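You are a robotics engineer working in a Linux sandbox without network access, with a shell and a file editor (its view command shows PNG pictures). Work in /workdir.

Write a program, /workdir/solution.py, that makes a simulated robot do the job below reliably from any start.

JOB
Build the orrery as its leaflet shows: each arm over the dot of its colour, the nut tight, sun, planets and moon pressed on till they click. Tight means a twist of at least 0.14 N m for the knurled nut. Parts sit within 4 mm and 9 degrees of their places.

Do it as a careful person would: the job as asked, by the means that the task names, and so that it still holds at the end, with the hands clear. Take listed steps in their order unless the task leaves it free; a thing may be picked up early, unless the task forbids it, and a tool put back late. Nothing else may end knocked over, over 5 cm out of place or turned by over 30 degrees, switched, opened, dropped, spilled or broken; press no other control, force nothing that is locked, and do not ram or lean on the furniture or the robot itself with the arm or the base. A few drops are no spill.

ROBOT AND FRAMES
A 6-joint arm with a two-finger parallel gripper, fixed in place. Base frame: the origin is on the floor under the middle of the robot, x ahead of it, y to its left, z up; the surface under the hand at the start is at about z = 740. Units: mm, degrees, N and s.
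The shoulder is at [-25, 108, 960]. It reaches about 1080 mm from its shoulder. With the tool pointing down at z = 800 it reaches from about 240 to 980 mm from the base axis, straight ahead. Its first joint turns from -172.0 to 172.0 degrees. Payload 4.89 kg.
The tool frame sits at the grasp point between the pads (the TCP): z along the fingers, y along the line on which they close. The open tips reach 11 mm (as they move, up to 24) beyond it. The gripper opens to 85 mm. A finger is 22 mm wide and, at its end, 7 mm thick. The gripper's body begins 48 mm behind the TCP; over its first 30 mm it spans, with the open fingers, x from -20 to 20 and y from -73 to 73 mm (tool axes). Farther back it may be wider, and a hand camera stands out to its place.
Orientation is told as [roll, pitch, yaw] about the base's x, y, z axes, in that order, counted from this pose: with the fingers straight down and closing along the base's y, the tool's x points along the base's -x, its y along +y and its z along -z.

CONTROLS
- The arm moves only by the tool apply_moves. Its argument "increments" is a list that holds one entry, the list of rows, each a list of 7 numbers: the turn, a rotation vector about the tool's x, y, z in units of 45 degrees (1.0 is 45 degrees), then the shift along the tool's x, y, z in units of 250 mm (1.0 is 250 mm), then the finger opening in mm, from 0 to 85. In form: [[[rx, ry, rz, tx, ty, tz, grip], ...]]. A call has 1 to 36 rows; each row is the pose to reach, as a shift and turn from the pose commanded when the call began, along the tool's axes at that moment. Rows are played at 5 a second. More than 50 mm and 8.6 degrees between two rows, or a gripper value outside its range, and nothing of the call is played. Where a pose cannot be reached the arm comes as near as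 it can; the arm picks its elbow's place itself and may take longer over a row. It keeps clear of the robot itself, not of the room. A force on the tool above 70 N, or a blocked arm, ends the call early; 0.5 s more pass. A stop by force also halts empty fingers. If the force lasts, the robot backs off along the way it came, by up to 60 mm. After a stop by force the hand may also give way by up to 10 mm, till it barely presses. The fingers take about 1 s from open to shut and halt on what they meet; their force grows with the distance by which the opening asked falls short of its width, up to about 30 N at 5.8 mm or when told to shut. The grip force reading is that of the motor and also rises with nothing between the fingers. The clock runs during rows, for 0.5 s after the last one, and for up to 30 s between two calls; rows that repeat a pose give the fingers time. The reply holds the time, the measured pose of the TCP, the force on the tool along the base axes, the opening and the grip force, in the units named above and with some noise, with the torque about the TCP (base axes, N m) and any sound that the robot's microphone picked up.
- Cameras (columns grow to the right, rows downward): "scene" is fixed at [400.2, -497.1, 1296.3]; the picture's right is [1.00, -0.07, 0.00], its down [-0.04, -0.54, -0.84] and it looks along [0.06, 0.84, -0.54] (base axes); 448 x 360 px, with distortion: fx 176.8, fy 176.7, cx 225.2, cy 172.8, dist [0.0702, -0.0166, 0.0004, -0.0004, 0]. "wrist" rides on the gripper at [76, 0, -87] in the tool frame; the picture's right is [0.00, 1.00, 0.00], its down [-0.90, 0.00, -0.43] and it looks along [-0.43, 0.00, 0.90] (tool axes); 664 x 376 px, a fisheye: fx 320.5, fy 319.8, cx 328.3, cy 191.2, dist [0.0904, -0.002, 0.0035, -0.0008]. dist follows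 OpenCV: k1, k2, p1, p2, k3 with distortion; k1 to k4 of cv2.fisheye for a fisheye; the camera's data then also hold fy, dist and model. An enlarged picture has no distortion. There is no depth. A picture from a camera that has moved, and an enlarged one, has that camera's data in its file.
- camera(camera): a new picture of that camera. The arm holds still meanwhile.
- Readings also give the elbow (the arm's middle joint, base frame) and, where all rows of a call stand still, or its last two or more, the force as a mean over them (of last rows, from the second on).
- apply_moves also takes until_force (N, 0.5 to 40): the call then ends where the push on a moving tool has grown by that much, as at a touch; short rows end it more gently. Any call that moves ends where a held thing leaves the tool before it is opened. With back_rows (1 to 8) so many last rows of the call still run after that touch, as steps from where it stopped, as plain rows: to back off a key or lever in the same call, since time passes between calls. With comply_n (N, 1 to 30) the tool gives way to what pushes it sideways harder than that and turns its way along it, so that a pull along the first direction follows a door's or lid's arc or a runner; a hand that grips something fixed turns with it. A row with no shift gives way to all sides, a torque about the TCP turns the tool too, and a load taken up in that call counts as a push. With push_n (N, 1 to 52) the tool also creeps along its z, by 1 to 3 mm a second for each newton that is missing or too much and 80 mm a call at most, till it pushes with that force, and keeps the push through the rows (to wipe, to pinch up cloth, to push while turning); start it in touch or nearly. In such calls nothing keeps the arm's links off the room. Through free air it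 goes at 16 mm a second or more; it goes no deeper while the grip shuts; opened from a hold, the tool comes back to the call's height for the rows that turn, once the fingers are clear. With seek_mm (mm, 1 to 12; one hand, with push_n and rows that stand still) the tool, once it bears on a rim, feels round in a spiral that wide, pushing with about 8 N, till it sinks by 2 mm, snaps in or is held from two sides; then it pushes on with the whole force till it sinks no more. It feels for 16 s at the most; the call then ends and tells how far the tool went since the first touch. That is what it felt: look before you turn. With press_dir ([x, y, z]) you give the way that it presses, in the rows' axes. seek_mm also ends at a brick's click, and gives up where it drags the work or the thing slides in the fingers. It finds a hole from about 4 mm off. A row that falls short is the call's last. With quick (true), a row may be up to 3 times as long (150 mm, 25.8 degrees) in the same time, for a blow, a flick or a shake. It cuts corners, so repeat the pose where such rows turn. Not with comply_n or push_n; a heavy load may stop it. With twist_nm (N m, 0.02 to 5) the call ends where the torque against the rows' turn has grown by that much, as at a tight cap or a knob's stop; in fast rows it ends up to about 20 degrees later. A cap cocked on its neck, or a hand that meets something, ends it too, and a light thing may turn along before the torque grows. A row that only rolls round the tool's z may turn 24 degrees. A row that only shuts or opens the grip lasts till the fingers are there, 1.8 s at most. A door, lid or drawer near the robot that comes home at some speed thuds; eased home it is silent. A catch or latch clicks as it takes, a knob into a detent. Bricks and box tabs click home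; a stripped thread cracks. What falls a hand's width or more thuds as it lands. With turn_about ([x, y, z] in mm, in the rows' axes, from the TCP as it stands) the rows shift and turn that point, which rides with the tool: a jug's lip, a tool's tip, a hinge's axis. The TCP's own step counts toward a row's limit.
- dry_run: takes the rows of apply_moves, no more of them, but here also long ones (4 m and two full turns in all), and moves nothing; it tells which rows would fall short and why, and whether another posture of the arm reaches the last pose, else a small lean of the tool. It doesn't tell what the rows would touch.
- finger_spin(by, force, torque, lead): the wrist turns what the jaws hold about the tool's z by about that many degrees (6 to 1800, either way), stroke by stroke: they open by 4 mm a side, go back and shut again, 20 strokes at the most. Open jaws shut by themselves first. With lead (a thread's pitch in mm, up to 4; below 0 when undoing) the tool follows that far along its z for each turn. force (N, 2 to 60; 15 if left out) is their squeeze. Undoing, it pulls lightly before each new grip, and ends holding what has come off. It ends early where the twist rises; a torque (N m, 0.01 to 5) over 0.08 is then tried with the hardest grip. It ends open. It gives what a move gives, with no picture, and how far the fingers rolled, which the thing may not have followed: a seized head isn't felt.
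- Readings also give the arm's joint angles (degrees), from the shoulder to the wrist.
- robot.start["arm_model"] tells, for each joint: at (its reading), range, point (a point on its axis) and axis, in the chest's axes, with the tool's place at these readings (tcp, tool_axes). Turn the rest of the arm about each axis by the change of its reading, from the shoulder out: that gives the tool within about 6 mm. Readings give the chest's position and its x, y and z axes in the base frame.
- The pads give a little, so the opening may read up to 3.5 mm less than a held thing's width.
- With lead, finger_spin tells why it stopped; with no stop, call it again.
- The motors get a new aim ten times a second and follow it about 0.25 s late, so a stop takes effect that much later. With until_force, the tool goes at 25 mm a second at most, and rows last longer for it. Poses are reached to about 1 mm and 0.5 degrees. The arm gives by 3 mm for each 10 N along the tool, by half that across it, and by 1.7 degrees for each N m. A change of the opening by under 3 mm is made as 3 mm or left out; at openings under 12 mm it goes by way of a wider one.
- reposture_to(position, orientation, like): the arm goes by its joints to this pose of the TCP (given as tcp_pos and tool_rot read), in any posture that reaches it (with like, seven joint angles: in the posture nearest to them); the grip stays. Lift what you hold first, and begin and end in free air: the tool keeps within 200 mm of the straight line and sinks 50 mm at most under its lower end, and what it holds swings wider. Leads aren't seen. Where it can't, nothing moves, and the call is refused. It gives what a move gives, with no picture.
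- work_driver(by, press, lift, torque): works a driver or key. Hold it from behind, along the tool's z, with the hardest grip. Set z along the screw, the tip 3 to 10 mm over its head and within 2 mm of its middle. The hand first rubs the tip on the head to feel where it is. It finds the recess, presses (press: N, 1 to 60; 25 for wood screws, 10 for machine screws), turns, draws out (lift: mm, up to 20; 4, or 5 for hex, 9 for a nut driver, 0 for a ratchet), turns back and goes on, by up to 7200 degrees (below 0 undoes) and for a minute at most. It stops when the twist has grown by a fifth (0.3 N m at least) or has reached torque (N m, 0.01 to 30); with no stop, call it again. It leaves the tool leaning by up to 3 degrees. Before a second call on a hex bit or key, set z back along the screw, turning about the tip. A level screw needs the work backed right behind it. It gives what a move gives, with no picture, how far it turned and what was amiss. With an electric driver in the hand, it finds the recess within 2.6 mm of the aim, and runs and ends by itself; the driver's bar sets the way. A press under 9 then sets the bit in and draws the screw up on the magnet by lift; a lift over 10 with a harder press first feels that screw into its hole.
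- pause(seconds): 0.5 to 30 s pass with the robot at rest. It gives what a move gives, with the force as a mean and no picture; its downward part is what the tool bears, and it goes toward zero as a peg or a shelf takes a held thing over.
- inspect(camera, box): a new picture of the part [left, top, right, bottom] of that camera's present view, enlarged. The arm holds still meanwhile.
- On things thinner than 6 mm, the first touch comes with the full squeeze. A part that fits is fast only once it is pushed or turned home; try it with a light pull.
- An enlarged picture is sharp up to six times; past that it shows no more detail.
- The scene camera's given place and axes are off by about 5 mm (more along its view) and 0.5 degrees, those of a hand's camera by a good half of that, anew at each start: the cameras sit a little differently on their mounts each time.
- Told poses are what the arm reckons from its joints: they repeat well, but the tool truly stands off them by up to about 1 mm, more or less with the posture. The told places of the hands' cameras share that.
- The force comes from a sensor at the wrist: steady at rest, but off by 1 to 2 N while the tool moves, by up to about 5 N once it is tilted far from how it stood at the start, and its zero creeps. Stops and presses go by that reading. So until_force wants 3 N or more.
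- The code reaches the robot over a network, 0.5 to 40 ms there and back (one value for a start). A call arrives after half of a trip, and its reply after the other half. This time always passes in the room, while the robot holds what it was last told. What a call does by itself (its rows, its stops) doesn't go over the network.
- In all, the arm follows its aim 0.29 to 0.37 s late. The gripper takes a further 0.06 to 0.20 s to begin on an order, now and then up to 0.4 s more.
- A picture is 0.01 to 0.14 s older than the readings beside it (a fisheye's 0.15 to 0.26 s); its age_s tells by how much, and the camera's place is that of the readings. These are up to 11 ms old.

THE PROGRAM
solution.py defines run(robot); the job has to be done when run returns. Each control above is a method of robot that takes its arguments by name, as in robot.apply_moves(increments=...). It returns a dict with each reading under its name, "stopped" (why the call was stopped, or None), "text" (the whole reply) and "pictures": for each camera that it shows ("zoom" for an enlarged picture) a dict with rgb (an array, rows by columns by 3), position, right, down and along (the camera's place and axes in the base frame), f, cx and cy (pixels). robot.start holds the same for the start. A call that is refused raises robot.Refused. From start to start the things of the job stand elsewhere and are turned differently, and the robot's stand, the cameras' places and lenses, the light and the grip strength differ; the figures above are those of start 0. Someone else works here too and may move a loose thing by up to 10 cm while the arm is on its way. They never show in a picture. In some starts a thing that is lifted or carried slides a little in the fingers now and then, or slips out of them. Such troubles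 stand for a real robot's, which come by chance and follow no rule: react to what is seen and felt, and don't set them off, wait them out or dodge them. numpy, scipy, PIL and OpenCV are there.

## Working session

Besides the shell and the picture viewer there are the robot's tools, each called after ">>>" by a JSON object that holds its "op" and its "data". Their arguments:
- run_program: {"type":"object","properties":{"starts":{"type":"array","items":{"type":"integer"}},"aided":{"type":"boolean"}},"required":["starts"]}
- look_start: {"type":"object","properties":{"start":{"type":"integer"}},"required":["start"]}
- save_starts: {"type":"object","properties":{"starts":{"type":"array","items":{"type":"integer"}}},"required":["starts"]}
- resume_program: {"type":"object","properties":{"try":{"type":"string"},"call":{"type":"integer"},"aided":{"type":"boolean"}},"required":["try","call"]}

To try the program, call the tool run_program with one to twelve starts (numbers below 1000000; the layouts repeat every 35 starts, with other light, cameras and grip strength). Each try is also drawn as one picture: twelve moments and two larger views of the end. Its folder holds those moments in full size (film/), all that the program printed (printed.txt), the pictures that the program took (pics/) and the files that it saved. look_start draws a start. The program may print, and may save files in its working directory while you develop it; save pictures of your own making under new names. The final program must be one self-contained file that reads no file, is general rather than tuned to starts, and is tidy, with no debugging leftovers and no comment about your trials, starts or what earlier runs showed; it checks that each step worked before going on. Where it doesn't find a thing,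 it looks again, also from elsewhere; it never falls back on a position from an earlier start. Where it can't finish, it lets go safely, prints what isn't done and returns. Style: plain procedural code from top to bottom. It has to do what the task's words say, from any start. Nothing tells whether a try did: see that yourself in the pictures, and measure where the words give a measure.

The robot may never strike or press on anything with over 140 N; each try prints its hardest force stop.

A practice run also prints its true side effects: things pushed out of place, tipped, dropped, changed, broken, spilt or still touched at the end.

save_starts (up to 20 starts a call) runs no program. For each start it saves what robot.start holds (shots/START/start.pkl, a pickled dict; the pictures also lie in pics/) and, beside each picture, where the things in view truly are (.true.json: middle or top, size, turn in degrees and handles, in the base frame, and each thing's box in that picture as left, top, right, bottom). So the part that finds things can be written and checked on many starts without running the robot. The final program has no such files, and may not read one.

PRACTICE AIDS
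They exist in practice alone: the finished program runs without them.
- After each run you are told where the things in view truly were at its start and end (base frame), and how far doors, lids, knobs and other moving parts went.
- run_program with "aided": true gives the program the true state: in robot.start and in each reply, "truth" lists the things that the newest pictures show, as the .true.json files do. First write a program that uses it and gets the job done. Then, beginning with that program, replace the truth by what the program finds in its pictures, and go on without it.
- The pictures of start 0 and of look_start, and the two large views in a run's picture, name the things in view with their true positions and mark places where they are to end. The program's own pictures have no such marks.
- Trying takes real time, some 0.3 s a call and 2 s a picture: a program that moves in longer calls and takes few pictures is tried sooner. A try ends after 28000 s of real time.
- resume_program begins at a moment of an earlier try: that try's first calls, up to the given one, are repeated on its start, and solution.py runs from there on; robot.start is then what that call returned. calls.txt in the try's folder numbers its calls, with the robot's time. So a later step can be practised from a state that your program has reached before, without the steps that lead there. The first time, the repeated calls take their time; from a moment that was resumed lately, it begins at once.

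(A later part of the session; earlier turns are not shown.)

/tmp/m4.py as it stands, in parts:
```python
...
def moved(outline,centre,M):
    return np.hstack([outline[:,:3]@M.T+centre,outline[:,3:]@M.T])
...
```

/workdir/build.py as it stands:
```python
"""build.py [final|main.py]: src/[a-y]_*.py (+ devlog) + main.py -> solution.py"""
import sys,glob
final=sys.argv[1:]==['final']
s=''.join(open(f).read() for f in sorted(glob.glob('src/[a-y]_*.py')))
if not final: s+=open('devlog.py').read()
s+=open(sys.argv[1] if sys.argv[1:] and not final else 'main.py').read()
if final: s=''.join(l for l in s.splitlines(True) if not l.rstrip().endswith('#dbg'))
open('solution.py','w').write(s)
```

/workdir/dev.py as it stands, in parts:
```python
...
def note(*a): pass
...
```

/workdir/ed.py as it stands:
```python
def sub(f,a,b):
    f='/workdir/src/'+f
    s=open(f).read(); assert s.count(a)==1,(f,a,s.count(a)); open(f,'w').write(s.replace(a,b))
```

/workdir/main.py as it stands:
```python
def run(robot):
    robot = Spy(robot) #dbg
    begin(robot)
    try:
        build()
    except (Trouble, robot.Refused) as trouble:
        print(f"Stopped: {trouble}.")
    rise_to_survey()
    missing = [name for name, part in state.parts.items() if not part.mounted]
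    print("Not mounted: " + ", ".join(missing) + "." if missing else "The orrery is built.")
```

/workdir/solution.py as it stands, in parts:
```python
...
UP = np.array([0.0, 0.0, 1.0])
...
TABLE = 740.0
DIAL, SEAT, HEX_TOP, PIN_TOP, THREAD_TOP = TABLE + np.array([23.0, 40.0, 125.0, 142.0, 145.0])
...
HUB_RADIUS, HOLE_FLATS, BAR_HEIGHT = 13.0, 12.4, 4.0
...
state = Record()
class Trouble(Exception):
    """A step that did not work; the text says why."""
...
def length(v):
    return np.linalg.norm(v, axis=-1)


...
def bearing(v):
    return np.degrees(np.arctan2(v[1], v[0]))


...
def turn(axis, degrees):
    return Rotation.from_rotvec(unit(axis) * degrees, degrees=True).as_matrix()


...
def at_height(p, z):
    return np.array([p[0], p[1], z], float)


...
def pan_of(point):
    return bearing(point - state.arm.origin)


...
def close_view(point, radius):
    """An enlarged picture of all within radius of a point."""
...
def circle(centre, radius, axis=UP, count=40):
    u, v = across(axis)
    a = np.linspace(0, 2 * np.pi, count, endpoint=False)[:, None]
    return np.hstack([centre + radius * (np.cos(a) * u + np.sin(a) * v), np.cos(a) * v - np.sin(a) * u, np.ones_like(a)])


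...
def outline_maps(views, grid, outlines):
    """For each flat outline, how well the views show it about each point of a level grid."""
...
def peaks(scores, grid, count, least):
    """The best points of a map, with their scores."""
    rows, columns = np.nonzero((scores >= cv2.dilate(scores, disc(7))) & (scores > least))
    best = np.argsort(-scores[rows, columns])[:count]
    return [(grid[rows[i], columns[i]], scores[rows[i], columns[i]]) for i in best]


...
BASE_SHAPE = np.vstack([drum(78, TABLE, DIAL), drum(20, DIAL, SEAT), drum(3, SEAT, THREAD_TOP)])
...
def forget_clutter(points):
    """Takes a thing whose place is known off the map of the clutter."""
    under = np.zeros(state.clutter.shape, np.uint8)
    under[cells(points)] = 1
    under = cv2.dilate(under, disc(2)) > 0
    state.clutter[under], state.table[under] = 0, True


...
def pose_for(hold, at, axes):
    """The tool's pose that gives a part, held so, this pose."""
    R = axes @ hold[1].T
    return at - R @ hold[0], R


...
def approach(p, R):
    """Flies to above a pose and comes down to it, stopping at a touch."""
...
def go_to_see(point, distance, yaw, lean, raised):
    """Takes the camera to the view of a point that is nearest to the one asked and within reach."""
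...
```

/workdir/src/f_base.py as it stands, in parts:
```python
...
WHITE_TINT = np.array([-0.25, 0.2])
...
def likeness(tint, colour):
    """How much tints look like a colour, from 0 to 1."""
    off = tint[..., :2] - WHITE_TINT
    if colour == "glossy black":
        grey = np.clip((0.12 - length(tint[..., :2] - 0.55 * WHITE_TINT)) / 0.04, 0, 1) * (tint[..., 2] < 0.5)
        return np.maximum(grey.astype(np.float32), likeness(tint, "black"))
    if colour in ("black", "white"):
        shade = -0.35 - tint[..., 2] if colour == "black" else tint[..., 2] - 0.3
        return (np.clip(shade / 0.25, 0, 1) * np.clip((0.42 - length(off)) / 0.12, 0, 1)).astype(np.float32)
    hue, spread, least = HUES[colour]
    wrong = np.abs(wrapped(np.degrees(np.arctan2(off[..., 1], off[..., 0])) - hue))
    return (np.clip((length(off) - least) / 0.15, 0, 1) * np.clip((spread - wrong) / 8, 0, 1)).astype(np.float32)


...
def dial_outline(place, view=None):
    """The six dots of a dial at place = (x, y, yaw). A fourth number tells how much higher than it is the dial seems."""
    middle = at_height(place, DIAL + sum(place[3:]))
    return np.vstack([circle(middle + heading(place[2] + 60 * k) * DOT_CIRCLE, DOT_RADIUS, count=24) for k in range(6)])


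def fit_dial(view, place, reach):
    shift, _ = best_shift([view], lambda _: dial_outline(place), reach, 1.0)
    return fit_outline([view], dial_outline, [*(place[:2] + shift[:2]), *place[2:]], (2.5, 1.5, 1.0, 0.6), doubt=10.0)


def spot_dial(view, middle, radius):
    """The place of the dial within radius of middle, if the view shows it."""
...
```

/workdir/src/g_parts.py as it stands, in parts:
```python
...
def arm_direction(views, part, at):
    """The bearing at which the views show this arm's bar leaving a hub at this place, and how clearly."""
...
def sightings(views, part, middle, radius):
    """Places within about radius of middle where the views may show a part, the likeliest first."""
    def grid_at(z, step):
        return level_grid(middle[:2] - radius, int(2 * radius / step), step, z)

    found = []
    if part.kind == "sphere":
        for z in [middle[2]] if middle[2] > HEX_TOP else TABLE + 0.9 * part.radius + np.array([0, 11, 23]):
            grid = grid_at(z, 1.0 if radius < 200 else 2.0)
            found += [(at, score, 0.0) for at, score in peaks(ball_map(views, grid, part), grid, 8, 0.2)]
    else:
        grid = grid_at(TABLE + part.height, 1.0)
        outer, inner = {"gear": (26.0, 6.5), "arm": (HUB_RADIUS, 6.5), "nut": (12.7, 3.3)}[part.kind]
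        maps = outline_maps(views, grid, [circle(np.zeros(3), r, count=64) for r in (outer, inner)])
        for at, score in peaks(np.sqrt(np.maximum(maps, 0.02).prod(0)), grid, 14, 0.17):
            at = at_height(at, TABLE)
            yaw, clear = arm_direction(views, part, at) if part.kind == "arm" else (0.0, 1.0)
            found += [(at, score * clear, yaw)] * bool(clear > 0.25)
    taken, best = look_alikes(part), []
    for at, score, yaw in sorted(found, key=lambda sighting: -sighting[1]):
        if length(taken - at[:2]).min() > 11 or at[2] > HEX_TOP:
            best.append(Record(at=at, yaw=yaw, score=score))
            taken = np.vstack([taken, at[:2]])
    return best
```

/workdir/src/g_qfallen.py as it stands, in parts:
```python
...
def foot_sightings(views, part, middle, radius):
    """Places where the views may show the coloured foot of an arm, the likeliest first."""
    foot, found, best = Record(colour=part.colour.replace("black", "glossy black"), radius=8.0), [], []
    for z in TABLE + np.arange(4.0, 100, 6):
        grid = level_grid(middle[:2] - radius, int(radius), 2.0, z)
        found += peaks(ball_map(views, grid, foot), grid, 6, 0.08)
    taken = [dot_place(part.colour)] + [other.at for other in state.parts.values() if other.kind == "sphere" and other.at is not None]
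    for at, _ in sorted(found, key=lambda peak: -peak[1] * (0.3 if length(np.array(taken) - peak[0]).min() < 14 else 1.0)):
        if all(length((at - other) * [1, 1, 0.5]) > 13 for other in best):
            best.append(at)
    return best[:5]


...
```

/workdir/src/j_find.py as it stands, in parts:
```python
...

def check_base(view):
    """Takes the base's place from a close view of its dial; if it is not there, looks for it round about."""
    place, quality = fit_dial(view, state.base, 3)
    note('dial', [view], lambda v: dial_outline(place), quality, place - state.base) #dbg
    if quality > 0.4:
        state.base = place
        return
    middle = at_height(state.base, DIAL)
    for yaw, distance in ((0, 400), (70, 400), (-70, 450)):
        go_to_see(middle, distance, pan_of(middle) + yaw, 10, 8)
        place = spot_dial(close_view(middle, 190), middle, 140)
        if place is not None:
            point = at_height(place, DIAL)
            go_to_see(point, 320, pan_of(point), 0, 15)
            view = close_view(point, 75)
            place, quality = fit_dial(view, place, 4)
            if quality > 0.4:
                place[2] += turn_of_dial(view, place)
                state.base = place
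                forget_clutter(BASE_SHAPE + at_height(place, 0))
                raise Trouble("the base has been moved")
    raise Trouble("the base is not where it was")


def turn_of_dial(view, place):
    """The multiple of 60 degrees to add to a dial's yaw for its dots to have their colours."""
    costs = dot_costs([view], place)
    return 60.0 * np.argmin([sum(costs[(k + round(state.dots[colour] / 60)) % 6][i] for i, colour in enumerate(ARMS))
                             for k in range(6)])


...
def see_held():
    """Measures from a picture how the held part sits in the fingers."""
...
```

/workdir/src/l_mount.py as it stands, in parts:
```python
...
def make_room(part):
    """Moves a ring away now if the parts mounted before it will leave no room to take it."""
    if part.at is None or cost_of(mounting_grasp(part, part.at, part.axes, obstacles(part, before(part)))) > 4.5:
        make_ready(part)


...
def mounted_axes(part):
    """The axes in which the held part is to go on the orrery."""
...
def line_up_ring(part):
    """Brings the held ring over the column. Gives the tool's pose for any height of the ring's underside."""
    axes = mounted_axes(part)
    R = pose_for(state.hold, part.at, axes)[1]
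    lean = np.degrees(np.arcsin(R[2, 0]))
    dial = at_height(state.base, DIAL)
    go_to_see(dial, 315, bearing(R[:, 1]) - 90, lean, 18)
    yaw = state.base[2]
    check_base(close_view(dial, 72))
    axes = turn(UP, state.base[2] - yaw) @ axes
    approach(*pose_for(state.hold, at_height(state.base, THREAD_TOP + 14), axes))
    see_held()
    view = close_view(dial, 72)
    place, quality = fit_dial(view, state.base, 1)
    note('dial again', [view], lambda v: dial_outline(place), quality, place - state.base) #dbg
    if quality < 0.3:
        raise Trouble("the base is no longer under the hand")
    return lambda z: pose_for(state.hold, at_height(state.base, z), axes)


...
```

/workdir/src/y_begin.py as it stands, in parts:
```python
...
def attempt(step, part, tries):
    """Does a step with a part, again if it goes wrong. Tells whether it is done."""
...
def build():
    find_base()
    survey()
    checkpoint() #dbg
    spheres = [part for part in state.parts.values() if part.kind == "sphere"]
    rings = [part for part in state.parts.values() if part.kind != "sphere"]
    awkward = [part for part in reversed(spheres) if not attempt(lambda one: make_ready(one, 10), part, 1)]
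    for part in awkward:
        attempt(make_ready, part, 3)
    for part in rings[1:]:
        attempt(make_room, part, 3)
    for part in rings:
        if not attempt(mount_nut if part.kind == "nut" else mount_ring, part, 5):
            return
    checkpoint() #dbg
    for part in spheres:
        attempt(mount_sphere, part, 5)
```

```bash
cd /workdir && cat > /tmp/e1.py <<'EOF'
from ed import sub
sub('f_base.py', '''    if colour == "glossy black":
        grey = np.clip((0.12 - length(tint[..., :2] - 0.55 * WHITE_TINT)) / 0.04, 0, 1) * (tint[..., 2] < 0.5)
        return np.maximum(grey.astype(np.float32), likeness(tint, "black"))
''', '')
sub('g_qfallen.py', 'Record(colour=part.colour.replace("black", "glossy black"), radius=8.0)', 'Record(colour=part.colour, radius=8.0)')
sub('g_parts.py', '''        grid = grid_at(TABLE + part.height, 1.0)
        outer, inner = {"gear": (26.0, 6.5), "arm": (HUB_RADIUS, 6.5), "nut": (12.7, 3.3)}[part.kind]
        maps = outline_maps(views, grid, [circle(np.zeros(3), r, count=64) for r in (outer, inner)])
        for at, score in peaks(np.sqrt(np.maximum(maps, 0.02).prod(0)), grid, 14, 0.17):
            at = at_height(at, TABLE)
            yaw, clear = arm_direction(views, part, at) if part.kind == "arm" else (0.0, 1.0)
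            found += [(at, score * clear, yaw)] * bool(clear > 0.25)
''', '''        outer, inner = {"gear": (26.0, 6.5), "arm": (HUB_RADIUS, 6.5), "nut": (12.7, 3.3)}[part.kind]
        for level in (TABLE, DIAL) if part.fell else [TABLE]:
            grid = grid_at(level + part.height, 1.0)
            maps = outline_maps(views, grid, [circle(np.zeros(3), r, count=64) for r in (outer, inner)])
            inside = (level == TABLE) | (length(grid[..., :2] - state.base[:2]) < 85)
            for at, score in peaks(inside * np.sqrt(np.maximum(maps, 0.02).prod(0)), grid, 14, 0.17):
                at = at_height(at, level)
                yaw, clear = arm_direction(views, part, at) if part.kind == "arm" else (0.0, 1.0)
                found += [(at, score * clear, yaw)] * bool(clear > 0.25)
''')
sub('l_mount.py', '''    axes = mounted_axes(part)
    R = pose_for(state.hold, part.at, axes)[1]
    lean = np.degrees(np.arcsin(R[2, 0]))
    dial = at_height(state.base, DIAL)
    go_to_see(dial, 315, bearing(R[:, 1]) - 90, lean, 18)
    yaw = state.base[2]
    check_base(close_view(dial, 72))
    axes = turn(UP, state.base[2] - yaw) @ axes
    approach(*pose_for(state.hold, at_height(state.base, THREAD_TOP + 14), axes))
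    see_held()
    view = close_view(dial, 72)
    place, quality = fit_dial(view, state.base, 1)
    note('dial again', [view], lambda v: dial_outline(place), quality, place - state.base) #dbg
    if quality < 0.3:
        raise Trouble("the base is no longer under the hand")
    return lambda z: pose_for(state.hold, at_height(state.base, z), axes)
''', '''    for _ in range(3):
        axes, yaw = mounted_axes(part), state.base[2]
        approach(*pose_for(state.hold, at_height(state.base, THREAD_TOP + 14), axes))
        if base_in_place():
            see_held()
            axes = turn(UP, state.base[2] - yaw) @ axes
            return lambda z: pose_for(state.hold, at_height(state.base, z), axes)
        find_base_again()
    raise Trouble("the base is not to be seen under the hand")
''')
sub('j_find.py', '''def check_base(view):
    """Takes the base's place from a close view of its dial; if it is not there, looks for it round about."""
    place, quality = fit_dial(view, state.base, 3)
    note('dial', [view], lambda v: dial_outline(place), quality, place - state.base) #dbg
    if quality > 0.4:
        state.base = place
        return
    middle = at_height(state.base, DIAL)
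    for yaw, distance in ((0, 400), (70, 400), (-70, 450)):
        go_to_see(middle, distance, pan_of(middle) + yaw, 10, 8)
        place = spot_dial(close_view(middle, 190), middle, 140)
        if place is not None:
            point = at_height(place, DIAL)
            go_to_see(point, 320, pan_of(point), 0, 15)
            view = close_view(point, 75)
            place, quality = fit_dial(view, place, 4)
            if quality > 0.4:
                place[2] += turn_of_dial(view, place)
                state.base = place
                forget_clutter(BASE_SHAPE + at_height(place, 0))
                raise Trouble("the base has been moved")
    raise Trouble("the base is not where it was")
''', '''def base_in_place():
    """Tells whether the camera sees the dial about where it was, and if so takes the base's place from that."""
    view = close_view(at_height(state.base, DIAL), 72)
    place, quality = fit_dial(view, state.base, 3)
    note('dial', [view], lambda v: dial_outline(place), quality, place - state.base) #dbg
    if quality > 0.48:
        state.base = place
    return quality > 0.48


def find_base_again():
    """Looks round about for a base that may have been moved."""
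    middle = at_height(state.base, DIAL)
    for yaw, distance in ((0, 400), (70, 400), (-70, 450)):
        go_to_see(middle, distance, pan_of(middle) + yaw, 10, 8)
        place = spot_dial(close_view(middle, 190), middle, 140)
        if place is not None:
            point = at_height(place, DIAL)
            go_to_see(point, 320, pan_of(point), 0, 15)
            view = close_view(point, 75)
            place, quality = fit_dial(view, place, 4)
            note('dial moved', [view], lambda v: dial_outline(place), quality, place - state.base) #dbg
            if quality > 0.45:
                state.base = place + [0, 0, turn_of_dial(view, place)]
                forget_clutter(BASE_SHAPE + at_height(place, 0))
                return
    raise Trouble("the base is not where it was")
''')
sub('l_mount.py', '''        dial = at_height(state.base, DIAL)
        go_to_see(dial, 340, pan_of(dial), 0, 15)
        check_base(close_view(dial, 72))
        raise Trouble(f"the pin''', '''        find_base_again()
        raise Trouble(f"the pin''')
sub('y_begin.py', '''    for part in rings[1:]:
        attempt(make_room, part, 3)
    for part in rings:
        if not attempt(''', '''    cleared_for = np.full(3, np.inf)
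    for i, part in enumerate(rings):
        if length(state.base - cleared_for) > 10:
            cleared_for = state.base
            for later in rings[i + 1:] + spheres:
                attempt(make_room, later, 3)
        if not attempt(''')
sub('l_mount.py', '"""Moves a ring away now if', '"""Moves a part away now if')
EOF
python /tmp/e1.py && python build.py && python -c "import ast;ast.parse(open('solution.py').read())" && cat fake2.py dev.py && ls runs | tail -30
```

```text
"""planner check on all layouts with oracle perception and a bare table: python fake2.py N.."""
import sys,os,pickle,time,glob,numpy as np,cv2
args=sys.argv[1:]; sys.argv=sys.argv[:1]
exec(open('/workdir/fake.py').read().split('for n in map')[0])
for n in map(int,args):
    os.chdir('/workdir'); T=truth(n); os.makedirs(f'/tmp/f{n}',exist_ok=True); f0=start(n); os.chdir(f'/tmp/f{n}')
    M={}; exec(compile(SRC,'/workdir/solution.py','exec'),M); os.chdir('/workdir'); f=Fake(n,M); S=M['state']; b=T['orrery base']
    def find_base():
        S.base=np.r_[b['centre'][:2],b['yaw']].astype(float); S.dots=dict(purple=120.,orange=0.,red=240.,blue=60.,green=180.,black=300.)
    def survey():
        M['rise_to_survey'](); S.corner=S.base[:2]-720; S.clutter=np.zeros((720,720),np.float32); S.table=np.ones((720,720),bool); M['move'](*M['survey_pose'](M['pan_of'](np.r_[S.base[:2],0])))
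        for i,p in enumerate(S.parts.values()):
            tp=dev.true_pose(T,p)
            p.at,p.axes=tp if tp else (np.array([560.+25*i,-150-(i%2)*60,740+(p.stem if p.kind=='sphere' else 0)]),np.eye(3))
    def cv(*a): f.pics+=1
    def locate(p): M['look_at'](p.at+[0,0,6],50,p); f.target=p
    def measure_pin(p,R):
        for side in (45,-45): M['go_to_see'](M['pin_place'](p),190,M['bearing'](R[:,1])-90+side,0,6)
        return M['pin_place'](p),1.0
    M.update(find_base=find_base,survey=survey,close_view=cv,locate=locate,see_held=cv,check_base=lambda v:None,fit_dial=lambda v,p,r:(p,1.0),note=lambda *a:None,checkpoint=lambda:None,measure_pin=measure_pin)
    t0=time.time(); M['run'](f); print('==',n,'sim',round(f.t),'pics',f.pics,'real',round(time.time()-t0),flush=True)
import glob,pickle,numpy as np,cv2,sys,time
np.set_printoptions(precision=2,suppress=True,linewidth=200)
from lib import *
for f in sorted(glob.glob('/workdir/src/[a-y]_*.py')): exec(compile(open(f).read(),f,'exec'))
def note(*a): pass
class Stub:
    def __init__(s,n): s.start=start(n%35)
def load(path):
    n=int(path.split('start')[1].split('/')[0].split('_')[0]); begin(Stub(n))
    T,L=pickle.load(open(path+'/log.pkl','rb')); V={}
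    for e in L:
        state.p,state.R,state.width=e['p'],e['R'],e['width']
        v=as_view(dict(e['told'],rgb=cv2.imdecode(e['png'],1))); V.setdefault(e['tag'],[]).append(v)
    return T,V
def sheet(ims,cols,out='/tmp/m.png',sc=1.0):
    ims=[cv2.resize(np.ascontiguousarray(i if i.ndim==3 else np.dstack([i]*3)).astype(np.uint8),None,fx=sc,fy=sc,interpolation=cv2.INTER_AREA) for i in ims]
    h=max(i.shape[0] for i in ims);w=max(i.shape[1] for i in ims)
    ims=[cv2.copyMakeBorder(i,0,h-i.shape[0],0,w-i.shape[1],0) for i in ims]
    while len(ims)%cols: ims.append(ims[0]*0)
    cv2.imwrite(out,np.vstack([np.hstack(ims[i:i+cols]) for i in range(0,len(ims),cols)])[:,:,::-1])
def dots(im,uv,col=(0,255,255),r=1):
    for u in np.reshape(uv,(-1,2)):
        if np.all(np.abs(u)<5000): cv2.circle(im,(int(round(u[0]*16)),int(round(u[1]*16))),int(r*16),col,-1,cv2.LINE_AA,4)
    return im
TN={'gear':'gear wheel','nut':'knurled nut','sun':'yellow sun','moon':'white moon'}
def true_pose(T,part):
    t=T.get(TN.get(part.name,part.name))
    if t is None: return None
    c=np.array(t['centre'],float)
    if part.kind=='sphere':
        a=heading(t['yaw']+90)*np.sin(np.radians(t['tilt']))-UP*np.cos(np.radians(t['tilt']))
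        return c-a*4.7,swing(UP,-a) if t['tilt']>0 else np.eye(3)
    if part.kind=='arm': c=c-heading(t['yaw'])*(t['size'][0]/2-13)
    return at_height(c,t['foot_top_z'][0]),turn(UP,t['yaw'])
def wood_of(v,b):
    uv=project(v,np.vstack([circle(at_height(b,TABLE),r)[:,:3] for r in (110,140,170,200)]))
    return np.median(sample(log_colours(v),uv)[shown(v,uv)],0)
import json
def pic(path):
    d=json.load(open(path[:-4]+'.json')); d['rgb']=cv2.imread(path)[:,:,::-1].copy()
    for k in ('position','right','down','along'): d[k]=np.array(d[k],float)
    v=as_view(d); v.fingers=np.zeros(d['rgb'].shape[:2],np.uint8); return v
import re
def restore(run,last=False):
    n=int(run.split('start')[1]); begin(Stub(n))
    ck=sorted(glob.glob(run+'/ck*.pkl'),key=lambda f:int(re.findall(r'ck(\d+)',f)[0]))[-1 if last else 0]
    vars(state).update(pickle.load(open(ck,'rb'))); return n
def pic_calls(run):
    fs=sorted([f for f in glob.glob(run+'/pics/*.png') if '/000_' not in f],key=lambda f:int(f.split('/')[-1].split('_')[0]))
    cs=[int(l.split()[0]) for l in open(run+'/calls.txt') if l.split() and l.split()[-1] in ('inspect','camera')]
    return list(zip(cs,fs))
def views_before(run,call,k=2):
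    return [pic(f) for c,f in pic_calls(run) if c<=call][-k:] if 0 else [pic(f) for f in [f for c,f in pic_calls(run) if c<=call][-k:]]
def poses_of(run):
    P={}
    with open(run+'/poses.pkl','rb') as f:
        while True:
            try: e=pickle.load(f); P[e[0]]=e
            except EOFError: return P
def views_at(run,call,k=2,zoom=True):
    P=poses_of(run); V=[]
    for c,f in [(c,f) for c,f in pic_calls(run) if c<=call and (not zoom or 'zoom' in f)][-k:]:
        _,state.p,state.R,state.width=P[c][:4]
        v=pic(f); del v.fingers; V.append(v)
    return V
011_start2
011_start24
011_start3
011_start7
012_start3
013_start3
014_start3
015_start3
016_start3
017_start3
018_start3
019_start0
019_start13
019_start2
020_start2
021_start2
022_start0
022_start1
022_start11
022_start13
022_start2
022_start22
022_start24
022_start6
023_start1
023_start11
023_start17
023_start22
023_start4
023_start5
```

```bash
cd /workdir && sed -i "s/check_base=lambda v:None,fit_dial=lambda v,p,r:(p,1.0),/base_in_place=lambda:True,/" fake2.py && (timeout 500 python fake2.py 27 28 > /tmp/o1.txt 2>&1 & timeout 500 python fake2.py 30 34 > /tmp/o2.txt 2>&1; wait; tail -n 12 /tmp/o1.txt /tmp/o2.txt)
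```

```text
==> /tmp/o1.txt <==
280 The orrery is built.
== 27 sim 536 pics 79 real 24
317 The orrery is built.
== 28 sim 618 pics 88 real 26

==> /tmp/o2.txt <==
385 The orrery is built.
== 30 sim 720 pics 107 real 41
326 The orrery is built.
== 34 sim 616 pics 92 real 29
```

```bash
cd /workdir && python build.py
```

```text
(no output)
```

>>> {"op": "run_program", "data": {"starts": [1,11,22,6,24,4,5,17,27,28]}}

```text
start 1: the program ran to its end; ended at 1676 s after 633 calls; force stops 0; side effects: none; picture: runs/024_start1/film.png
truly, at the start (base frame, mm): orrery base middle [757.0, 311.0, 812.0], turned -45.0 degrees; gear wheel middle [731.0, 75.0, 745.0], turned 78.0 degrees; purple arm middle [737.0, 497.0, 786.0], turned 56.0 degrees; orange arm middle [507.0, 531.0, 780.0], turned 24.0 degrees; red arm middle [605.0, 640.0, 774.0], turned -64.0 degrees; blue arm middle [502.0, 405.0, 768.0], turned 37.0 degrees; green arm middle [822.0, 442.0, 762.0], turned 117.0 degrees; black arm middle [568.0, 199.0, 756.0], turned 61.0 degrees; purple planet middle [1045.0, 119.0, 755.0], turned 61.0 degrees; orange planet middle [891.0, 283.0, 753.0], turned 17.0 degrees; red planet middle [958.0, 339.0, 747.0], turned 86.0 degrees; blue planet middle [658.0, 263.0, 749.0], turned -39.0 degrees; green planet middle [815.0, 167.0, 748.0], turned 48.0 degrees; black planet middle [992.0, 121.0, 746.0], turned -166.0 degrees; knurled nut middle [676.0, 189.0, 746.0], turned 147.0 degrees; yellow sun middle [696.0, 118.0, 756.0], turned -108.0 degrees
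truly, at the end (base frame, mm): orrery base middle [757.0, 311.0, 812.0], turned -45.0 degrees; gear wheel middle [757.0, 311.0, 785.0], turned 133.0 degrees; purple arm middle [777.0, 379.0, 835.0], turned 74.0 degrees; orange arm middle [800.0, 269.0, 841.0], turned -45.0 degrees; red arm middle [709.0, 298.0, 850.0], turned -165.0 degrees; blue arm middle [811.0, 325.0, 852.0], turned 14.0 degrees; green arm middle [734.0, 335.0, 860.0], turned 134.0 degrees; black arm middle [750.0, 287.0, 866.0], turned -106.0 degrees; purple planet middle [798.0, 448.0, 888.0], turned -81.0 degrees; orange planet middle [845.0, 224.0, 891.0], turned -130.0 degrees; red planet middle [660.0, 285.0, 889.0], turned -100.0 degrees; blue planet middle [840.0, 332.0, 886.0], turned -94.0 degrees; white moon middle [871.0, 339.0, 881.0], turned -94.0 degrees; green planet middle [709.0, 360.0, 889.0], turned -162.0 degrees; black planet middle [742.0, 261.0, 886.0], turned 150.0 degrees; knurled nut middle [757.0, 311.0, 869.0], turned 105.0 degrees
231 Black planet: it is hemmed in, so others go first.
633 The orrery is built.

start 11: the program did not end by itself; ended at 50 s after 44 calls; force stops 0; side effects: none; picture: runs/024_start11/film.png
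truly, at the start (base frame, mm): orrery base middle [700.0, -297.0, 812.0], turned -135.0 degrees; gear wheel middle [442.0, -237.0, 745.0], turned 37.0 degrees; purple arm middle [711.0, -58.0, 786.0], turned 174.0 degrees; orange arm middle [775.0, 69.0, 780.0], turned -36.0 degrees; red arm middle [1005.0, -197.0, 774.0], turned 5.0 degrees; blue arm middle [911.0, -290.0, 768.0], turned 171.0 degrees; green arm middle [567.0, -148.0, 762.0], turned -158.0 degrees; black arm middle [814.0, -142.0, 756.0], turned -120.0 degrees; purple planet middle [591.0, -363.0, 755.0], turned -24.0 degrees; orange planet middle [510.0, -448.0, 764.0], turned -99.0 degrees; red planet middle [737.0, -518.0, 747.0], turned -85.0 degrees; blue planet middle [784.0, -478.0, 749.0], turned 167.0 degrees; white moon middle [628.0, -589.0, 746.0], turned 94.0 degrees; green planet middle [534.0, -300.0, 748.0], turned -49.0 degrees; black planet middle [692.0, -489.0, 746.0], turned 158.0 degrees; knurled nut middle [826.0, -414.0, 746.0], turned 29.0 degrees
truly, at the end (base frame, mm): orrery base middle [700.0, -297.0, 812.0], turned -135.0 degrees; gear wheel middle [442.0, -237.0, 745.0], turned 37.0 degrees; purple arm middle [711.0, -58.0, 786.0], turned 174.0 degrees; orange arm middle [775.0, 69.0, 780.0], turned -36.0 degrees; red arm middle [1005.0, -197.0, 774.0], turned 5.0 degrees; blue arm middle [911.0, -290.0, 768.0], turned 171.0 degrees; green arm middle [567.0, -148.0, 762.0], turned -158.0 degrees; black arm middle [814.0, -142.0, 756.0], turned -120.0 degrees; purple planet middle [591.0, -363.0, 755.0], turned -24.0 degrees; orange planet middle [510.0, -448.0, 764.0], turned -99.0 degrees; red planet middle [737.0, -518.0, 747.0], turned -85.0 degrees;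 blue planet middle [784.0, -478.0, 749.0], turned 167.0 degrees; white moon middle [628.0, -589.0, 746.0], turned 94.0 degrees; green planet middle [534.0, -300.0, 748.0], turned -49.0 degrees; black planet middle [692.0, -489.0, 746.0], turned 158.0 degrees; knurled nut middle [826.0, -414.0, 746.0], turned 29.0 degrees

start 22: the program did not end by itself; ended at 854 s after 332 calls; force stops 0; side effects: none; picture: runs/024_start22/film.png
truly, at the start (base frame, mm): orrery base middle [486.0, 642.0, 812.0], turned 134.0 degrees; gear wheel middle [294.0, 465.0, 745.0], turned -130.0 degrees; purple arm middle [286.0, 950.0, 786.0], turned -9.0 degrees; orange arm middle [108.0, 800.0, 780.0], turned 25.0 degrees; red arm middle [310.0, 759.0, 774.0], turned -132.0 degrees; blue arm middle [166.0, 746.0, 768.0], turned 42.0 degrees; green arm middle [374.0, 565.0, 762.0], turned -70.0 degrees; black arm middle [279.0, 584.0, 756.0], turned -142.0 degrees; purple planet middle [635.0, 446.0, 755.0], turned 62.0 degrees; orange planet middle [635.0, 570.0, 753.0], turned 103.0 degrees; red planet middle [562.0, 501.0, 759.0], turned -24.0 degrees; blue planet middle [428.0, 344.0, 749.0], turned 18.0 degrees; white moon middle [430.0, 486.0, 746.0], turned 145.0 degrees; green planet middle [713.0, 532.0, 748.0], turned -148.0 degrees; black planet middle [375.0, 484.0, 746.0], turned -76.0 degrees; knurled nut middle [749.0, 482.0, 746.0], turned -30.0 degrees
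truly, at the end (base frame, mm): orrery base middle [486.0, 642.0, 812.0], turned 134.0 degrees; gear wheel middle [294.0, 465.0, 745.0], turned -130.0 degrees; purple arm middle [286.0, 950.0, 786.0], turned -9.0 degrees; orange arm middle [89.0, 677.0, 780.0], turned -55.0 degrees; red arm middle [310.0, 759.0, 774.0], turned -132.0 degrees; blue arm middle [166.0, 746.0, 768.0], turned 42.0 degrees; green arm middle [223.0, 600.0, 762.0], turned -110.0 degrees; black arm middle [279.0, 584.0, 756.0], turned -142.0 degrees; purple planet middle [635.0, 446.0, 755.0], turned 62.0 degrees; orange planet middle [366.0, 427.0, 759.0], turned 62.0 degrees; blue planet middle [438.0, 355.0, 755.0], turned 57.0 degrees; white moon middle [378.0, 366.0, 751.0], turned -56.0 degrees; green planet middle [715.0, 355.0, 754.0], turned 12.0 degrees; black planet middle [318.0, 534.0, 752.0], turned 171.0 degrees; knurled nut middle [749.0, 482.0, 746.0], turned -30.0 degrees; yellow sun middle [451.0, 294.0, 762.0], turned 115.0 degrees
60 Sun: it is hemmed in, so others go first.
100 Red planet: it is hemmed in, so others go first.

start 6: the program ran to its end; ended at 1856 s after 696 calls; force stops 0; side effects: none; picture: runs/024_start6/film.png
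truly, at the start (base frame, mm): orrery base middle [754.0, 292.0, 812.0], turned 49.0 degrees; gear wheel middle [1027.0, 14.0, 745.0], turned -169.0 degrees; purple arm middle [496.0, 283.0, 786.0], turned -134.0 degrees; orange arm middle [439.0, 408.0, 780.0], turned 49.0 degrees; red arm middle [439.0, 492.0, 774.0], turned 51.0 degrees; blue arm middle [519.0, 389.0, 768.0], turned 48.0 degrees; green arm middle [610.0, 376.0, 762.0], turned 62.0 degrees; black arm middle [574.0, 82.0, 756.0], turned -99.0 degrees; purple planet middle [795.0, 149.0, 755.0], turned -152.0 degrees; orange planet middle [802.0, -70.0, 753.0], turned 74.0 degrees; red planet middle [621.0, 158.0, 747.0], turned 67.0 degrees; blue planet middle [923.0, 247.0, 749.0], turned -138.0 degrees; white moon middle [951.0, 189.0, 746.0], turned 53.0 degrees; green planet middle [882.0, 216.0, 748.0], turned 111.0 degrees; black planet middle [567.0, 268.0, 746.0], turned -157.0 degrees; knurled nut middle [678.0, 431.0, 746.0], turned -152.0 degrees
truly, at the end (base frame, mm): orrery base middle [754.0, 292.0, 812.0], turned 49.0 degrees; gear wheel middle [754.0, 292.0, 785.0], turned -131.0 degrees; purple arm middle [685.0, 307.0, 835.0], turned 168.0 degrees; orange arm middle [793.0, 338.0, 841.0], turned 49.0 degrees; red arm middle [771.0, 246.0, 849.0], turned -71.0 degrees; blue arm middle [737.0, 345.0, 852.0], turned 108.0 degrees; green arm middle [732.0, 268.0, 860.0], turned -131.0 degrees; black arm middle [778.0, 287.0, 866.0], turned -14.0 degrees; purple planet middle [614.0, 323.0, 888.0], turned 67.0 degrees; orange planet middle [834.0, 387.0, 891.0], turned 16.0 degrees; red planet middle [788.0, 198.0, 889.0], turned -145.0 degrees; blue planet middle [727.0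, 374.0, 886.0], turned 1.0 degrees; white moon middle [717.0, 404.0, 881.0], turned 93.0 degrees; green planet middle [709.0, 242.0, 889.0], turned 132.0 degrees; black planet middle [805.0, 280.0, 886.0], turned 122.0 degrees; knurled nut middle [754.0, 292.0, 869.0], turned -176.0 degrees
50 Sun: it is hemmed in, so others go first.
198 !! stopped in row 9: the held thing left the tool; the commanded pose is now the measured one [568.1, 224.2, 830.8] 0.00
198 Black planet: the black planet is no longer in the fingers.
261 !! stopped in row 30: the held thing left the tool; the commanded pose is now the measured one [569.2, 238.2, 872.7] 0.00
261 !! heard thud
261 Black planet: the black planet is no longer in the fingers.
304 !! stopped in row 9: the held thing left the tool; the commanded pose is now the measured one [694.7, 509.1, 870.8] 0.00
304 !! heard thud
304 Nut: the nut is no longer in the fingers.
469 Black planet: the fingers did not close on the black planet.
696 The orrery is built.

start 24: the program ran to its end; ended at 2020 s after 779 calls; force stops 0; side effects: none; picture: runs/024_start24/film.png
truly, at the start (base frame, mm): orrery base middle [721.0, 205.0, 812.0], turned -45.0 degrees; gear wheel middle [806.0, 301.0, 745.0], turned 62.0 degrees; purple arm middle [494.0, 264.0, 786.0], turned 39.0 degrees; orange arm middle [535.0, 148.0, 780.0], turned -129.0 degrees; red arm middle [505.0, 402.0, 774.0], turned 12.0 degrees; blue arm middle [633.0, 468.0, 768.0], turned -34.0 degrees; green arm middle [586.0, 67.0, 762.0], turned 44.0 degrees; black arm middle [407.0, 337.0, 756.0], turned 135.0 degrees; purple planet middle [1005.0, 8.0, 755.0], turned 128.0 degrees; orange planet middle [707.0, -9.0, 753.0], turned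 167.0 degrees; blue planet middle [724.0, -47.0, 749.0], turned 78.0 degrees; white moon middle [917.0, 216.0, 746.0], turned -154.0 degrees; green planet middle [800.0, -49.0, 748.0], turned -173.0 degrees; black planet middle [997.0, 68.0, 752.0], turned -120.0 degrees; knurled nut middle [1054.0, 48.0, 746.0], turned 146.0 degrees; yellow sun middle [796.0, 283.0, 764.0], turned 68.0 degrees
truly, at the end (base frame, mm): orrery base middle [721.0, 205.0, 812.0], turned -45.0 degrees; gear wheel middle [721.0, 205.0, 785.0], turned 15.0 degrees; purple arm middle [741.0, 273.0, 835.0], turned 74.0 degrees; orange arm middle [764.0, 163.0, 841.0], turned -45.0 degrees; red arm middle [674.0, 192.0, 850.0], turned -165.0 degrees; blue arm middle [775.0, 219.0, 852.0], turned 14.0 degrees; green arm middle [699.0, 229.0, 860.0], turned 134.0 degrees; black arm middle [713.0, 182.0, 866.0], turned -109.0 degrees; purple planet middle [762.0, 343.0, 887.0], turned -113.0 degrees; orange planet middle [810.0, 119.0, 892.0], turned 28.0 degrees; red planet middle [625.0, 179.0, 890.0], turned -69.0 degrees; blue planet middle [804.0, 226.0, 886.0], turned -171.0 degrees; white moon middle [835.0, 234.0, 881.0], turned 61.0 degrees; green planet middle [674.0, 254.0, 888.0], turned 9.0 degrees; black planet middle [997.0, 68.0, 752.0], turned -120.0 degrees; knurled nut middle [721.0, 205.0, 869.0], turned 89.0 degrees
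201 !! stopped in row 17: the held thing left the tool; the commanded pose is now the measured one [532.1, 206.5, 883.0] 0.00
201 !! heard thud
201 Moon: the moon is no longer in the fingers.
295 Black planet: it is hemmed in, so others go first.
345 !! stopped in row 10: the held thing left the tool; the commanded pose is now the measured one [842.5, -160.2, 791.3] 0.00
345 Nut: the nut is no longer in the fingers.
563 Black planet: the hand met something on its way down.
571 Black planet: the hand met something on its way down.
579 Black planet: the hand met something on its way down.
586 Black planet: the hand met something on its way down.
593 Black planet: the hand met something on its way down.
779 Not mounted: black planet.

start 4: the program ran to its end; ended at 1823 s after 689 calls; force stops 0; side effects: none; picture: runs/024_start4/film.png
truly, at the start (base frame, mm): orrery base middle [719.0, 260.0, 812.0], turned 48.0 degrees; gear wheel middle [753.0, -107.0, 745.0], turned -80.0 degrees; purple arm middle [543.0, 168.0, 786.0], turned -71.0 degrees; orange arm middle [449.0, 410.0, 780.0], turned 49.0 degrees; red arm middle [619.0, 345.0, 774.0], turned -147.0 degrees; blue arm middle [455.0, 308.0, 768.0], turned -115.0 degrees; green arm middle [608.0, 459.0, 762.0], turned 171.0 degrees; black arm middle [529.0, 32.0, 756.0], turned 127.0 degrees; purple planet middle [841.0, 82.0, 767.0], turned 148.0 degrees; orange planet middle [742.0, 37.0, 753.0], turned 159.0 degrees; red planet middle [613.0, 59.0, 747.0], turned 146.0 degrees; blue planet middle [806.0, 367.0, 749.0], turned -6.0 degrees; white moon middle [850.0, 307.0, 746.0], turned 37.0 degrees; black planet middle [833.0, 209.0, 746.0], turned 8.0 degrees; knurled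 nut middle [655.0, 115.0, 746.0], turned 72.0 degrees; yellow sun middle [1043.0, 87.0, 756.0], turned 45.0 degrees
truly, at the end (base frame, mm): orrery base middle [720.0, 261.0, 812.0], turned 49.0 degrees; gear wheel middle [720.0, 261.0, 785.0], turned -130.0 degrees; purple arm middle [651.0, 275.0, 835.0], turned 169.0 degrees; orange arm middle [759.0, 307.0, 841.0], turned 49.0 degrees; red arm middle [736.0, 215.0, 849.0], turned -72.0 degrees; blue arm middle [703.0, 314.0, 852.0], turned 107.0 degrees; green arm middle [697.0, 237.0, 860.0], turned -133.0 degrees; black arm middle [744.0, 256.0, 866.0], turned -12.0 degrees; purple planet middle [579.0, 289.0, 888.0], turned -133.0 degrees; orange planet middle [801.0, 355.0, 891.0], turned 146.0 degrees; red planet middle [752.0, 166.0, 889.0], turned 160.0 degrees; blue planet middle [695.0, 343.0, 886.0], turned -148.0 degrees; white moon middle [685.0, 374.0, 881.0], turned 43.0 degrees; green planet middle [673.0, 212.0, 889.0], turned 178.0 degrees; black planet middle [771.0, 250.0, 886.0], turned -93.0 degrees; knurled nut middle [720.0, 261.0, 869.0], turned -72.0 degrees
636 !! stopped in row 10: the held thing left the tool; the commanded pose is now the measured one [729.9, 73.1, 940.2] 0.00
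636 !! heard thud
636 Sun: the sun is no longer in the fingers.
689 The orrery is built.

start 5: the program ran to its end; ended at 1772 s after 665 calls; force stops 0; side effects: none; picture: runs/024_start5/film.png
truly, at the start (base frame, mm): orrery base middle [656.0, 392.0, 812.0], turned -48.0 degrees; gear wheel middle [632.0, 93.0, 745.0], turned 168.0 degrees; purple arm middle [546.0, 262.0, 786.0], turned -85.0 degrees; orange arm middle [436.0, 385.0, 780.0], turned 128.0 degrees; red arm middle [417.0, 554.0, 774.0], turned 73.0 degrees; blue arm middle [528.0, 534.0, 768.0], turned 36.0 degrees; green arm middle [614.0, 666.0, 762.0], turned -76.0 degrees; black arm middle [708.0, 570.0, 756.0], turned 130.0 degrees; purple planet middle [713.0, 203.0, 755.0], turned 121.0 degrees; orange planet middle [1002.0, 224.0, 753.0], turned 153.0 degrees; red planet middle [797.0, 316.0, 747.0], turned -134.0 degrees; white moon middle [870.0, 146.0, 746.0], turned -37.0 degrees; green planet middle [911.0, 240.0, 760.0], turned -145.0 degrees; knurled nut middle [879.0, 397.0, 746.0], turned 76.0 degrees; yellow sun middle [748.0, 481.0, 756.0], turned 176.0 degrees; green candle middle [219.0, 502.0, 795.0], turned -45.0 degrees
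truly, at the end (base frame, mm): orrery base middle [656.0, 392.0, 812.0], turned -48.0 degrees; gear wheel middle [656.0, 392.0, 785.0], turned 69.0 degrees; purple arm middle [680.0, 459.0, 835.0], turned 71.0 degrees; orange arm middle [697.0, 348.0, 841.0], turned -48.0 degrees; red arm middle [608.0, 382.0, 850.0], turned -168.0 degrees; blue arm middle [711.0, 402.0, 852.0], turned 11.0 degrees; green arm middle [635.0, 417.0, 860.0], turned 131.0 degrees; black arm middle [648.0, 369.0, 866.0], turned -111.0 degrees; purple planet middle [705.0, 527.0, 887.0], turned -20.0 degrees; orange planet middle [741.0, 302.0, 891.0], turned 11.0 degrees; red planet middle [558.0, 371.0, 889.0], turned 55.0 degrees; blue planet middle [741.0, 408.0, 886.0], turned -66.0 degrees; white moon middle [772.0, 414.0, 881.0], turned 21.0 degrees; green planet middle [612.0, 444.0, 889.0], turned -47.0 degrees; black planet middle [638.0, 344.0, 886.0], turned 69.0 degrees; knurled nut middle [656.0, 392.0, 869.0], turned 69.0 degrees
175 Moon: it is hemmed in, so others go first.
179 Green planet: it is hemmed in, so others go first.
665 The orrery is built.

start 17: the program ran to its end; ended at 1975 s after 754 calls; force stops 0; side effects: none; picture: runs/024_start17/film.png
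truly, at the start (base frame, mm): orrery base middle [782.0, 202.0, 812.0], turned -51.0 degrees; gear wheel middle [769.0, 20.0, 745.0], turned 159.0 degrees; purple arm middle [734.0, 374.0, 786.0], turned 44.0 degrees; orange arm middle [633.0, 376.0, 780.0], turned 55.0 degrees; red arm middle [558.0, 428.0, 774.0], turned 62.0 degrees; blue arm middle [613.0, 143.0, 768.0], turned 144.0 degrees; green arm middle [851.0, 399.0, 762.0], turned 38.0 degrees; black arm middle [620.0, 251.0, 756.0], turned -161.0 degrees; purple planet middle [1060.0, 178.0, 755.0], turned -15.0 degrees; orange planet middle [905.0, 140.0, 753.0], turned -43.0 degrees; red planet middle [719.0, 43.0, 747.0], turned -105.0 degrees; blue planet middle [1051.0, 26.0, 749.0], turned 147.0 degrees; green planet middle [874.0, 297.0, 748.0], turned -145.0 degrees; black planet middle [975.0, 269.0, 746.0], turned 35.0 degrees; knurled nut middle [928.0, 284.0, 746.0], turned 138.0 degrees; yellow sun middle [841.0, -10.0, 756.0], turned -13.0 degrees
truly, at the end (base frame, mm): orrery base middle [782.0, 202.0, 812.0], turned -51.0 degrees; gear wheel middle [782.0, 202.0, 785.0], turned 71.0 degrees; purple arm middle [810.0, 267.0, 834.0], turned 67.0 degrees; orange arm middle [842.0, 211.0, 840.0], turned 8.0 degrees; red arm middle [733.0, 194.0, 849.0], turned -171.0 degrees; blue arm middle [817.0, 159.0, 854.0], turned -52.0 degrees; green arm middle [761.0, 227.0, 861.0], turned 130.0 degrees; black arm middle [772.0, 179.0, 866.0], turned -113.0 degrees; purple planet middle [840.0, 334.0, 886.0], turned 145.0 degrees; orange planet middle [905.0, 221.0, 890.0], turned -34.0 degrees; red planet middle [682.0, 186.0, 888.0], turned -141.0 degrees; blue planet middle [835.0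, 136.0, 889.0], turned 90.0 degrees; white moon middle [855.0, 111.0, 884.0], turned -159.0 degrees; green planet middle [738.0, 254.0, 889.0], turned -128.0 degrees; black planet middle [762.0, 154.0, 886.0], turned -54.0 degrees; knurled nut middle [782.0, 202.0, 869.0], turned -70.0 degrees
169 Blue planet: it is hemmed in, so others go first.
179 !! stopped in row 4: the held thing left the tool; the commanded pose is now the measured one [734.3, -50.3, 843.2] 0.00
179 !! heard thud
179 Moon: the moon is no longer in the fingers.
754 The orrery is built.

start 27: the program ran to its end; ended at 1673 s after 632 calls; force stops 0; side effects: none; picture: runs/024_start27/film.png
truly, at the start (base frame, mm): orrery base middle [687.0, 324.0, 812.0], turned -39.0 degrees; gear wheel middle [992.0, 117.0, 745.0], turned 30.0 degrees; purple arm middle [424.0, 248.0, 786.0], turned -64.0 degrees; orange arm middle [477.0, 509.0, 780.0], turned 36.0 degrees; red arm middle [457.0, 616.0, 774.0], turned 8.0 degrees; blue arm middle [479.0, 431.0, 768.0], turned 45.0 degrees; green arm middle [745.0, 490.0, 762.0], turned -39.0 degrees; black arm middle [600.0, 474.0, 756.0], turned 112.0 degrees; purple planet middle [728.0, 98.0, 755.0], turned 7.0 degrees; orange planet middle [762.0, 36.0, 752.0], turned 101.0 degrees; green planet middle [872.0, 274.0, 748.0], turned -142.0 degrees; yellow sun middle [742.0, 232.0, 756.0], turned -134.0 degrees; green candle middle [262.0, 474.0, 795.0], turned -45.0 degrees; green candle middle [304.0, 516.0, 795.0], turned -45.0 degrees; green candle middle [219.0, 431.0, 795.0], turned -45.0 degrees; green candle middle [346.0, 559.0, 795.0], turned -45.0 degrees
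truly, at the end (base frame, mm): orrery base middle [687.0, 324.0, 812.0], turned -39.0 degrees; gear wheel middle [687.0, 324.0, 785.0], turned 81.0 degrees; purple arm middle [699.0, 393.0, 835.0], turned 80.0 degrees; orange arm middle [734.0, 286.0, 841.0], turned -39.0 degrees; red arm middle [641.0, 306.0, 850.0], turned -159.0 degrees; blue arm middle [739.0, 342.0, 852.0], turned 19.0 degrees; green arm middle [662.0, 345.0, 860.0], turned 140.0 degrees; black arm middle [681.0, 299.0, 866.0], turned -102.0 degrees; purple planet middle [712.0, 465.0, 887.0], turned -178.0 degrees; orange planet middle [783.0, 247.0, 891.0], turned 57.0 degrees; red planet middle [593.0, 287.0, 890.0], turned 109.0 degrees; blue planet middle [768.0, 352.0, 886.0], turned -85.0 degrees; white moon middle [798.0, 362.0, 881.0], turned 154.0 degrees; green planet middle [635.0, 368.0, 889.0], turned 36.0 degrees; black planet middle [676.0, 273.0, 886.0], turned -89.0 degrees; knurled nut middle [687.0, 324.0, 869.0], turned 98.0 degrees
104 Red planet: it is hemmed in, so others go first.
178 Black planet: it is hemmed in, so others go first.
632 The orrery is built.

start 28: the program did not end by itself; ended at 48 s after 44 calls; force stops 0; side effects: none; picture: runs/024_start28/film.png
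truly, at the start (base frame, mm): orrery base middle [652.0, 357.0, 812.0], turned -41.0 degrees; gear wheel middle [699.0, 517.0, 745.0], turned 45.0 degrees; purple arm middle [515.0, 462.0, 786.0], turned 40.0 degrees; orange arm middle [424.0, 529.0, 780.0], turned 41.0 degrees; red arm middle [494.0, 676.0, 774.0], turned 94.0 degrees; blue arm middle [515.0, 550.0, 768.0], turned -136.0 degrees; green arm middle [542.0, 212.0, 762.0], turned 2.0 degrees; black arm middle [442.0, 289.0, 756.0], turned 179.0 degrees; purple planet middle [798.0, 387.0, 755.0], turned -24.0 degrees; orange planet middle [711.0, 192.0, 753.0], turned -54.0 degrees; red planet middle [884.0, 214.0, 759.0], turned 24.0 degrees; blue planet middle [958.0, 184.0, 749.0], turned -44.0 degrees; white moon middle [537.0, 416.0, 746.0], turned 82.0 degrees; green planet middle [719.0, 271.0, 748.0], turned -26.0 degrees; black planet middle [667.0, 131.0, 746.0], turned -55.0 degrees; knurled nut middle [1017.0, 218.0, 746.0], turned 132.0 degrees
truly, at the end (base frame, mm): orrery base middle [652.0, 357.0, 812.0], turned -41.0 degrees; gear wheel middle [699.0, 517.0, 745.0], turned 45.0 degrees; purple arm middle [515.0, 462.0, 786.0], turned 40.0 degrees; orange arm middle [424.0, 529.0, 780.0], turned 41.0 degrees; red arm middle [494.0, 676.0, 774.0], turned 94.0 degrees; blue arm middle [515.0, 550.0, 768.0], turned -136.0 degrees; green arm middle [542.0, 212.0, 762.0], turned 2.0 degrees; black arm middle [442.0, 289.0, 756.0], turned 179.0 degrees; purple planet middle [798.0, 387.0, 755.0], turned -24.0 degrees; orange planet middle [711.0, 192.0, 753.0], turned -54.0 degrees; red planet middle [884.0, 214.0, 759.0], turned 24.0 degrees; blue planet middle [958.0, 184.0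, 749.0], turned -44.0 degrees; white moon middle [537.0, 416.0, 746.0], turned 82.0 degrees; green planet middle [719.0, 271.0, 748.0], turned -26.0 degrees; black planet middle [667.0, 131.0, 746.0], turned -55.0 degrees; knurled nut middle [1017.0, 218.0, 746.0], turned 132.0 degrees
```

```bash
cd /workdir; for s in 11 22 28; do echo == $s; tail -n 5 runs/024_start$s/printed.txt; tail -n 4 runs/024_start$s/log.txt; tail -n 3 runs/024_start$s/calls.txt; done; ls runs/024_start11; head -20 runs/024_start17/log.txt
```

```text
== 11
44 survey orange arm [726.7 104.  740. ]
44 survey red arm [ 954.7 -201.   740. ]
44 survey blue arm [ 964.7 -298.   740. ]
44 survey green arm [ 597.7 -135.   740. ]
42 50.2 s apply_moves
43 50.2 s camera
44 50.3 s inspect
== 22
60 Sun: it is hemmed in, so others go first.
100 Red planet: it is hemmed in, so others go first.
327 survey red planet [295.2 666.4 758.2]
327 survey orange planet [367.2 428.4 764.5]
327 survey purple planet [635.2 446.4 760.9]
327 survey sun [451.2 294.4 767.2]
330 849.5 s inspect
331 854.3 s apply_moves
332 854.3 s inspect
== 28
44 survey gear [699.6 516.5 740. ]
44 survey purple arm [461.6 416.5 740. ]
44 survey orange arm [379.6 488.5 740. ]
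44 survey red arm [496.6 625.5 740. ]
42 48.5 s apply_moves
43 48.5 s camera
44 48.5 s inspect
calls.txt
film
film.png
log.txt
pics
poses.pkl
printed.txt
solution.py
19 calibrate [781.9 201.7   9.3] [ 4.6 -3.6 -2.9 -0.2 -0.2 -0.1] 0.12
50 survey gear [768.9  19.7 740. ]
50 survey purple arm [683.9 325.7 740. ]
50 survey orange arm [598.9 326.7 740. ]
50 survey red arm [534.9 383.7 740. ]
50 survey blue arm [656.9 109.7 740. ]
50 survey green arm [824.9 379.7 740. ]
50 survey black arm None
50 survey nut [928.9 284.7 740. ]
50 survey black planet [977.9 263.7 746.3]
50 survey green planet [871.9 299.7 749. ]
50 survey moon [837.9  75.7 745.4]
50 survey blue planet [1053.9   31.7  749.5]
50 survey red planet [713.9  43.7 747.2]
50 survey orange planet [901.9 135.7 753.5]
50 survey purple planet [1059.9  177.7  760.9]
50 survey sun [839.9 -14.3 756.2]
55 see sun 0.80 [840.2 -15.1 756.5] 68.38
55 ready? sun lying 21.4 3.9
55 take sun cost 3.9 lean 15 53.17 [835.2 -15.2 771.2]
```

```bash
cd /workdir && free -m; cat /sys/fs/cgroup/memory.max /sys/fs/cgroup/memory.peak /sys/fs/cgroup/memory.events 2>/dev/null; dmesg 2>/dev/null | tail -5; nproc; cat runs/024_start11/printed.txt | tail; df -h /workdir | tail -1; du -sh runs
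```

```text
               total        used        free      shared  buff/cache   available
Mem:            3984         338        3558          13         314        3645
Swap:              0           0           0
2
/dev/vda        252G  4.7G   77G   6% /
3.2G	runs
```

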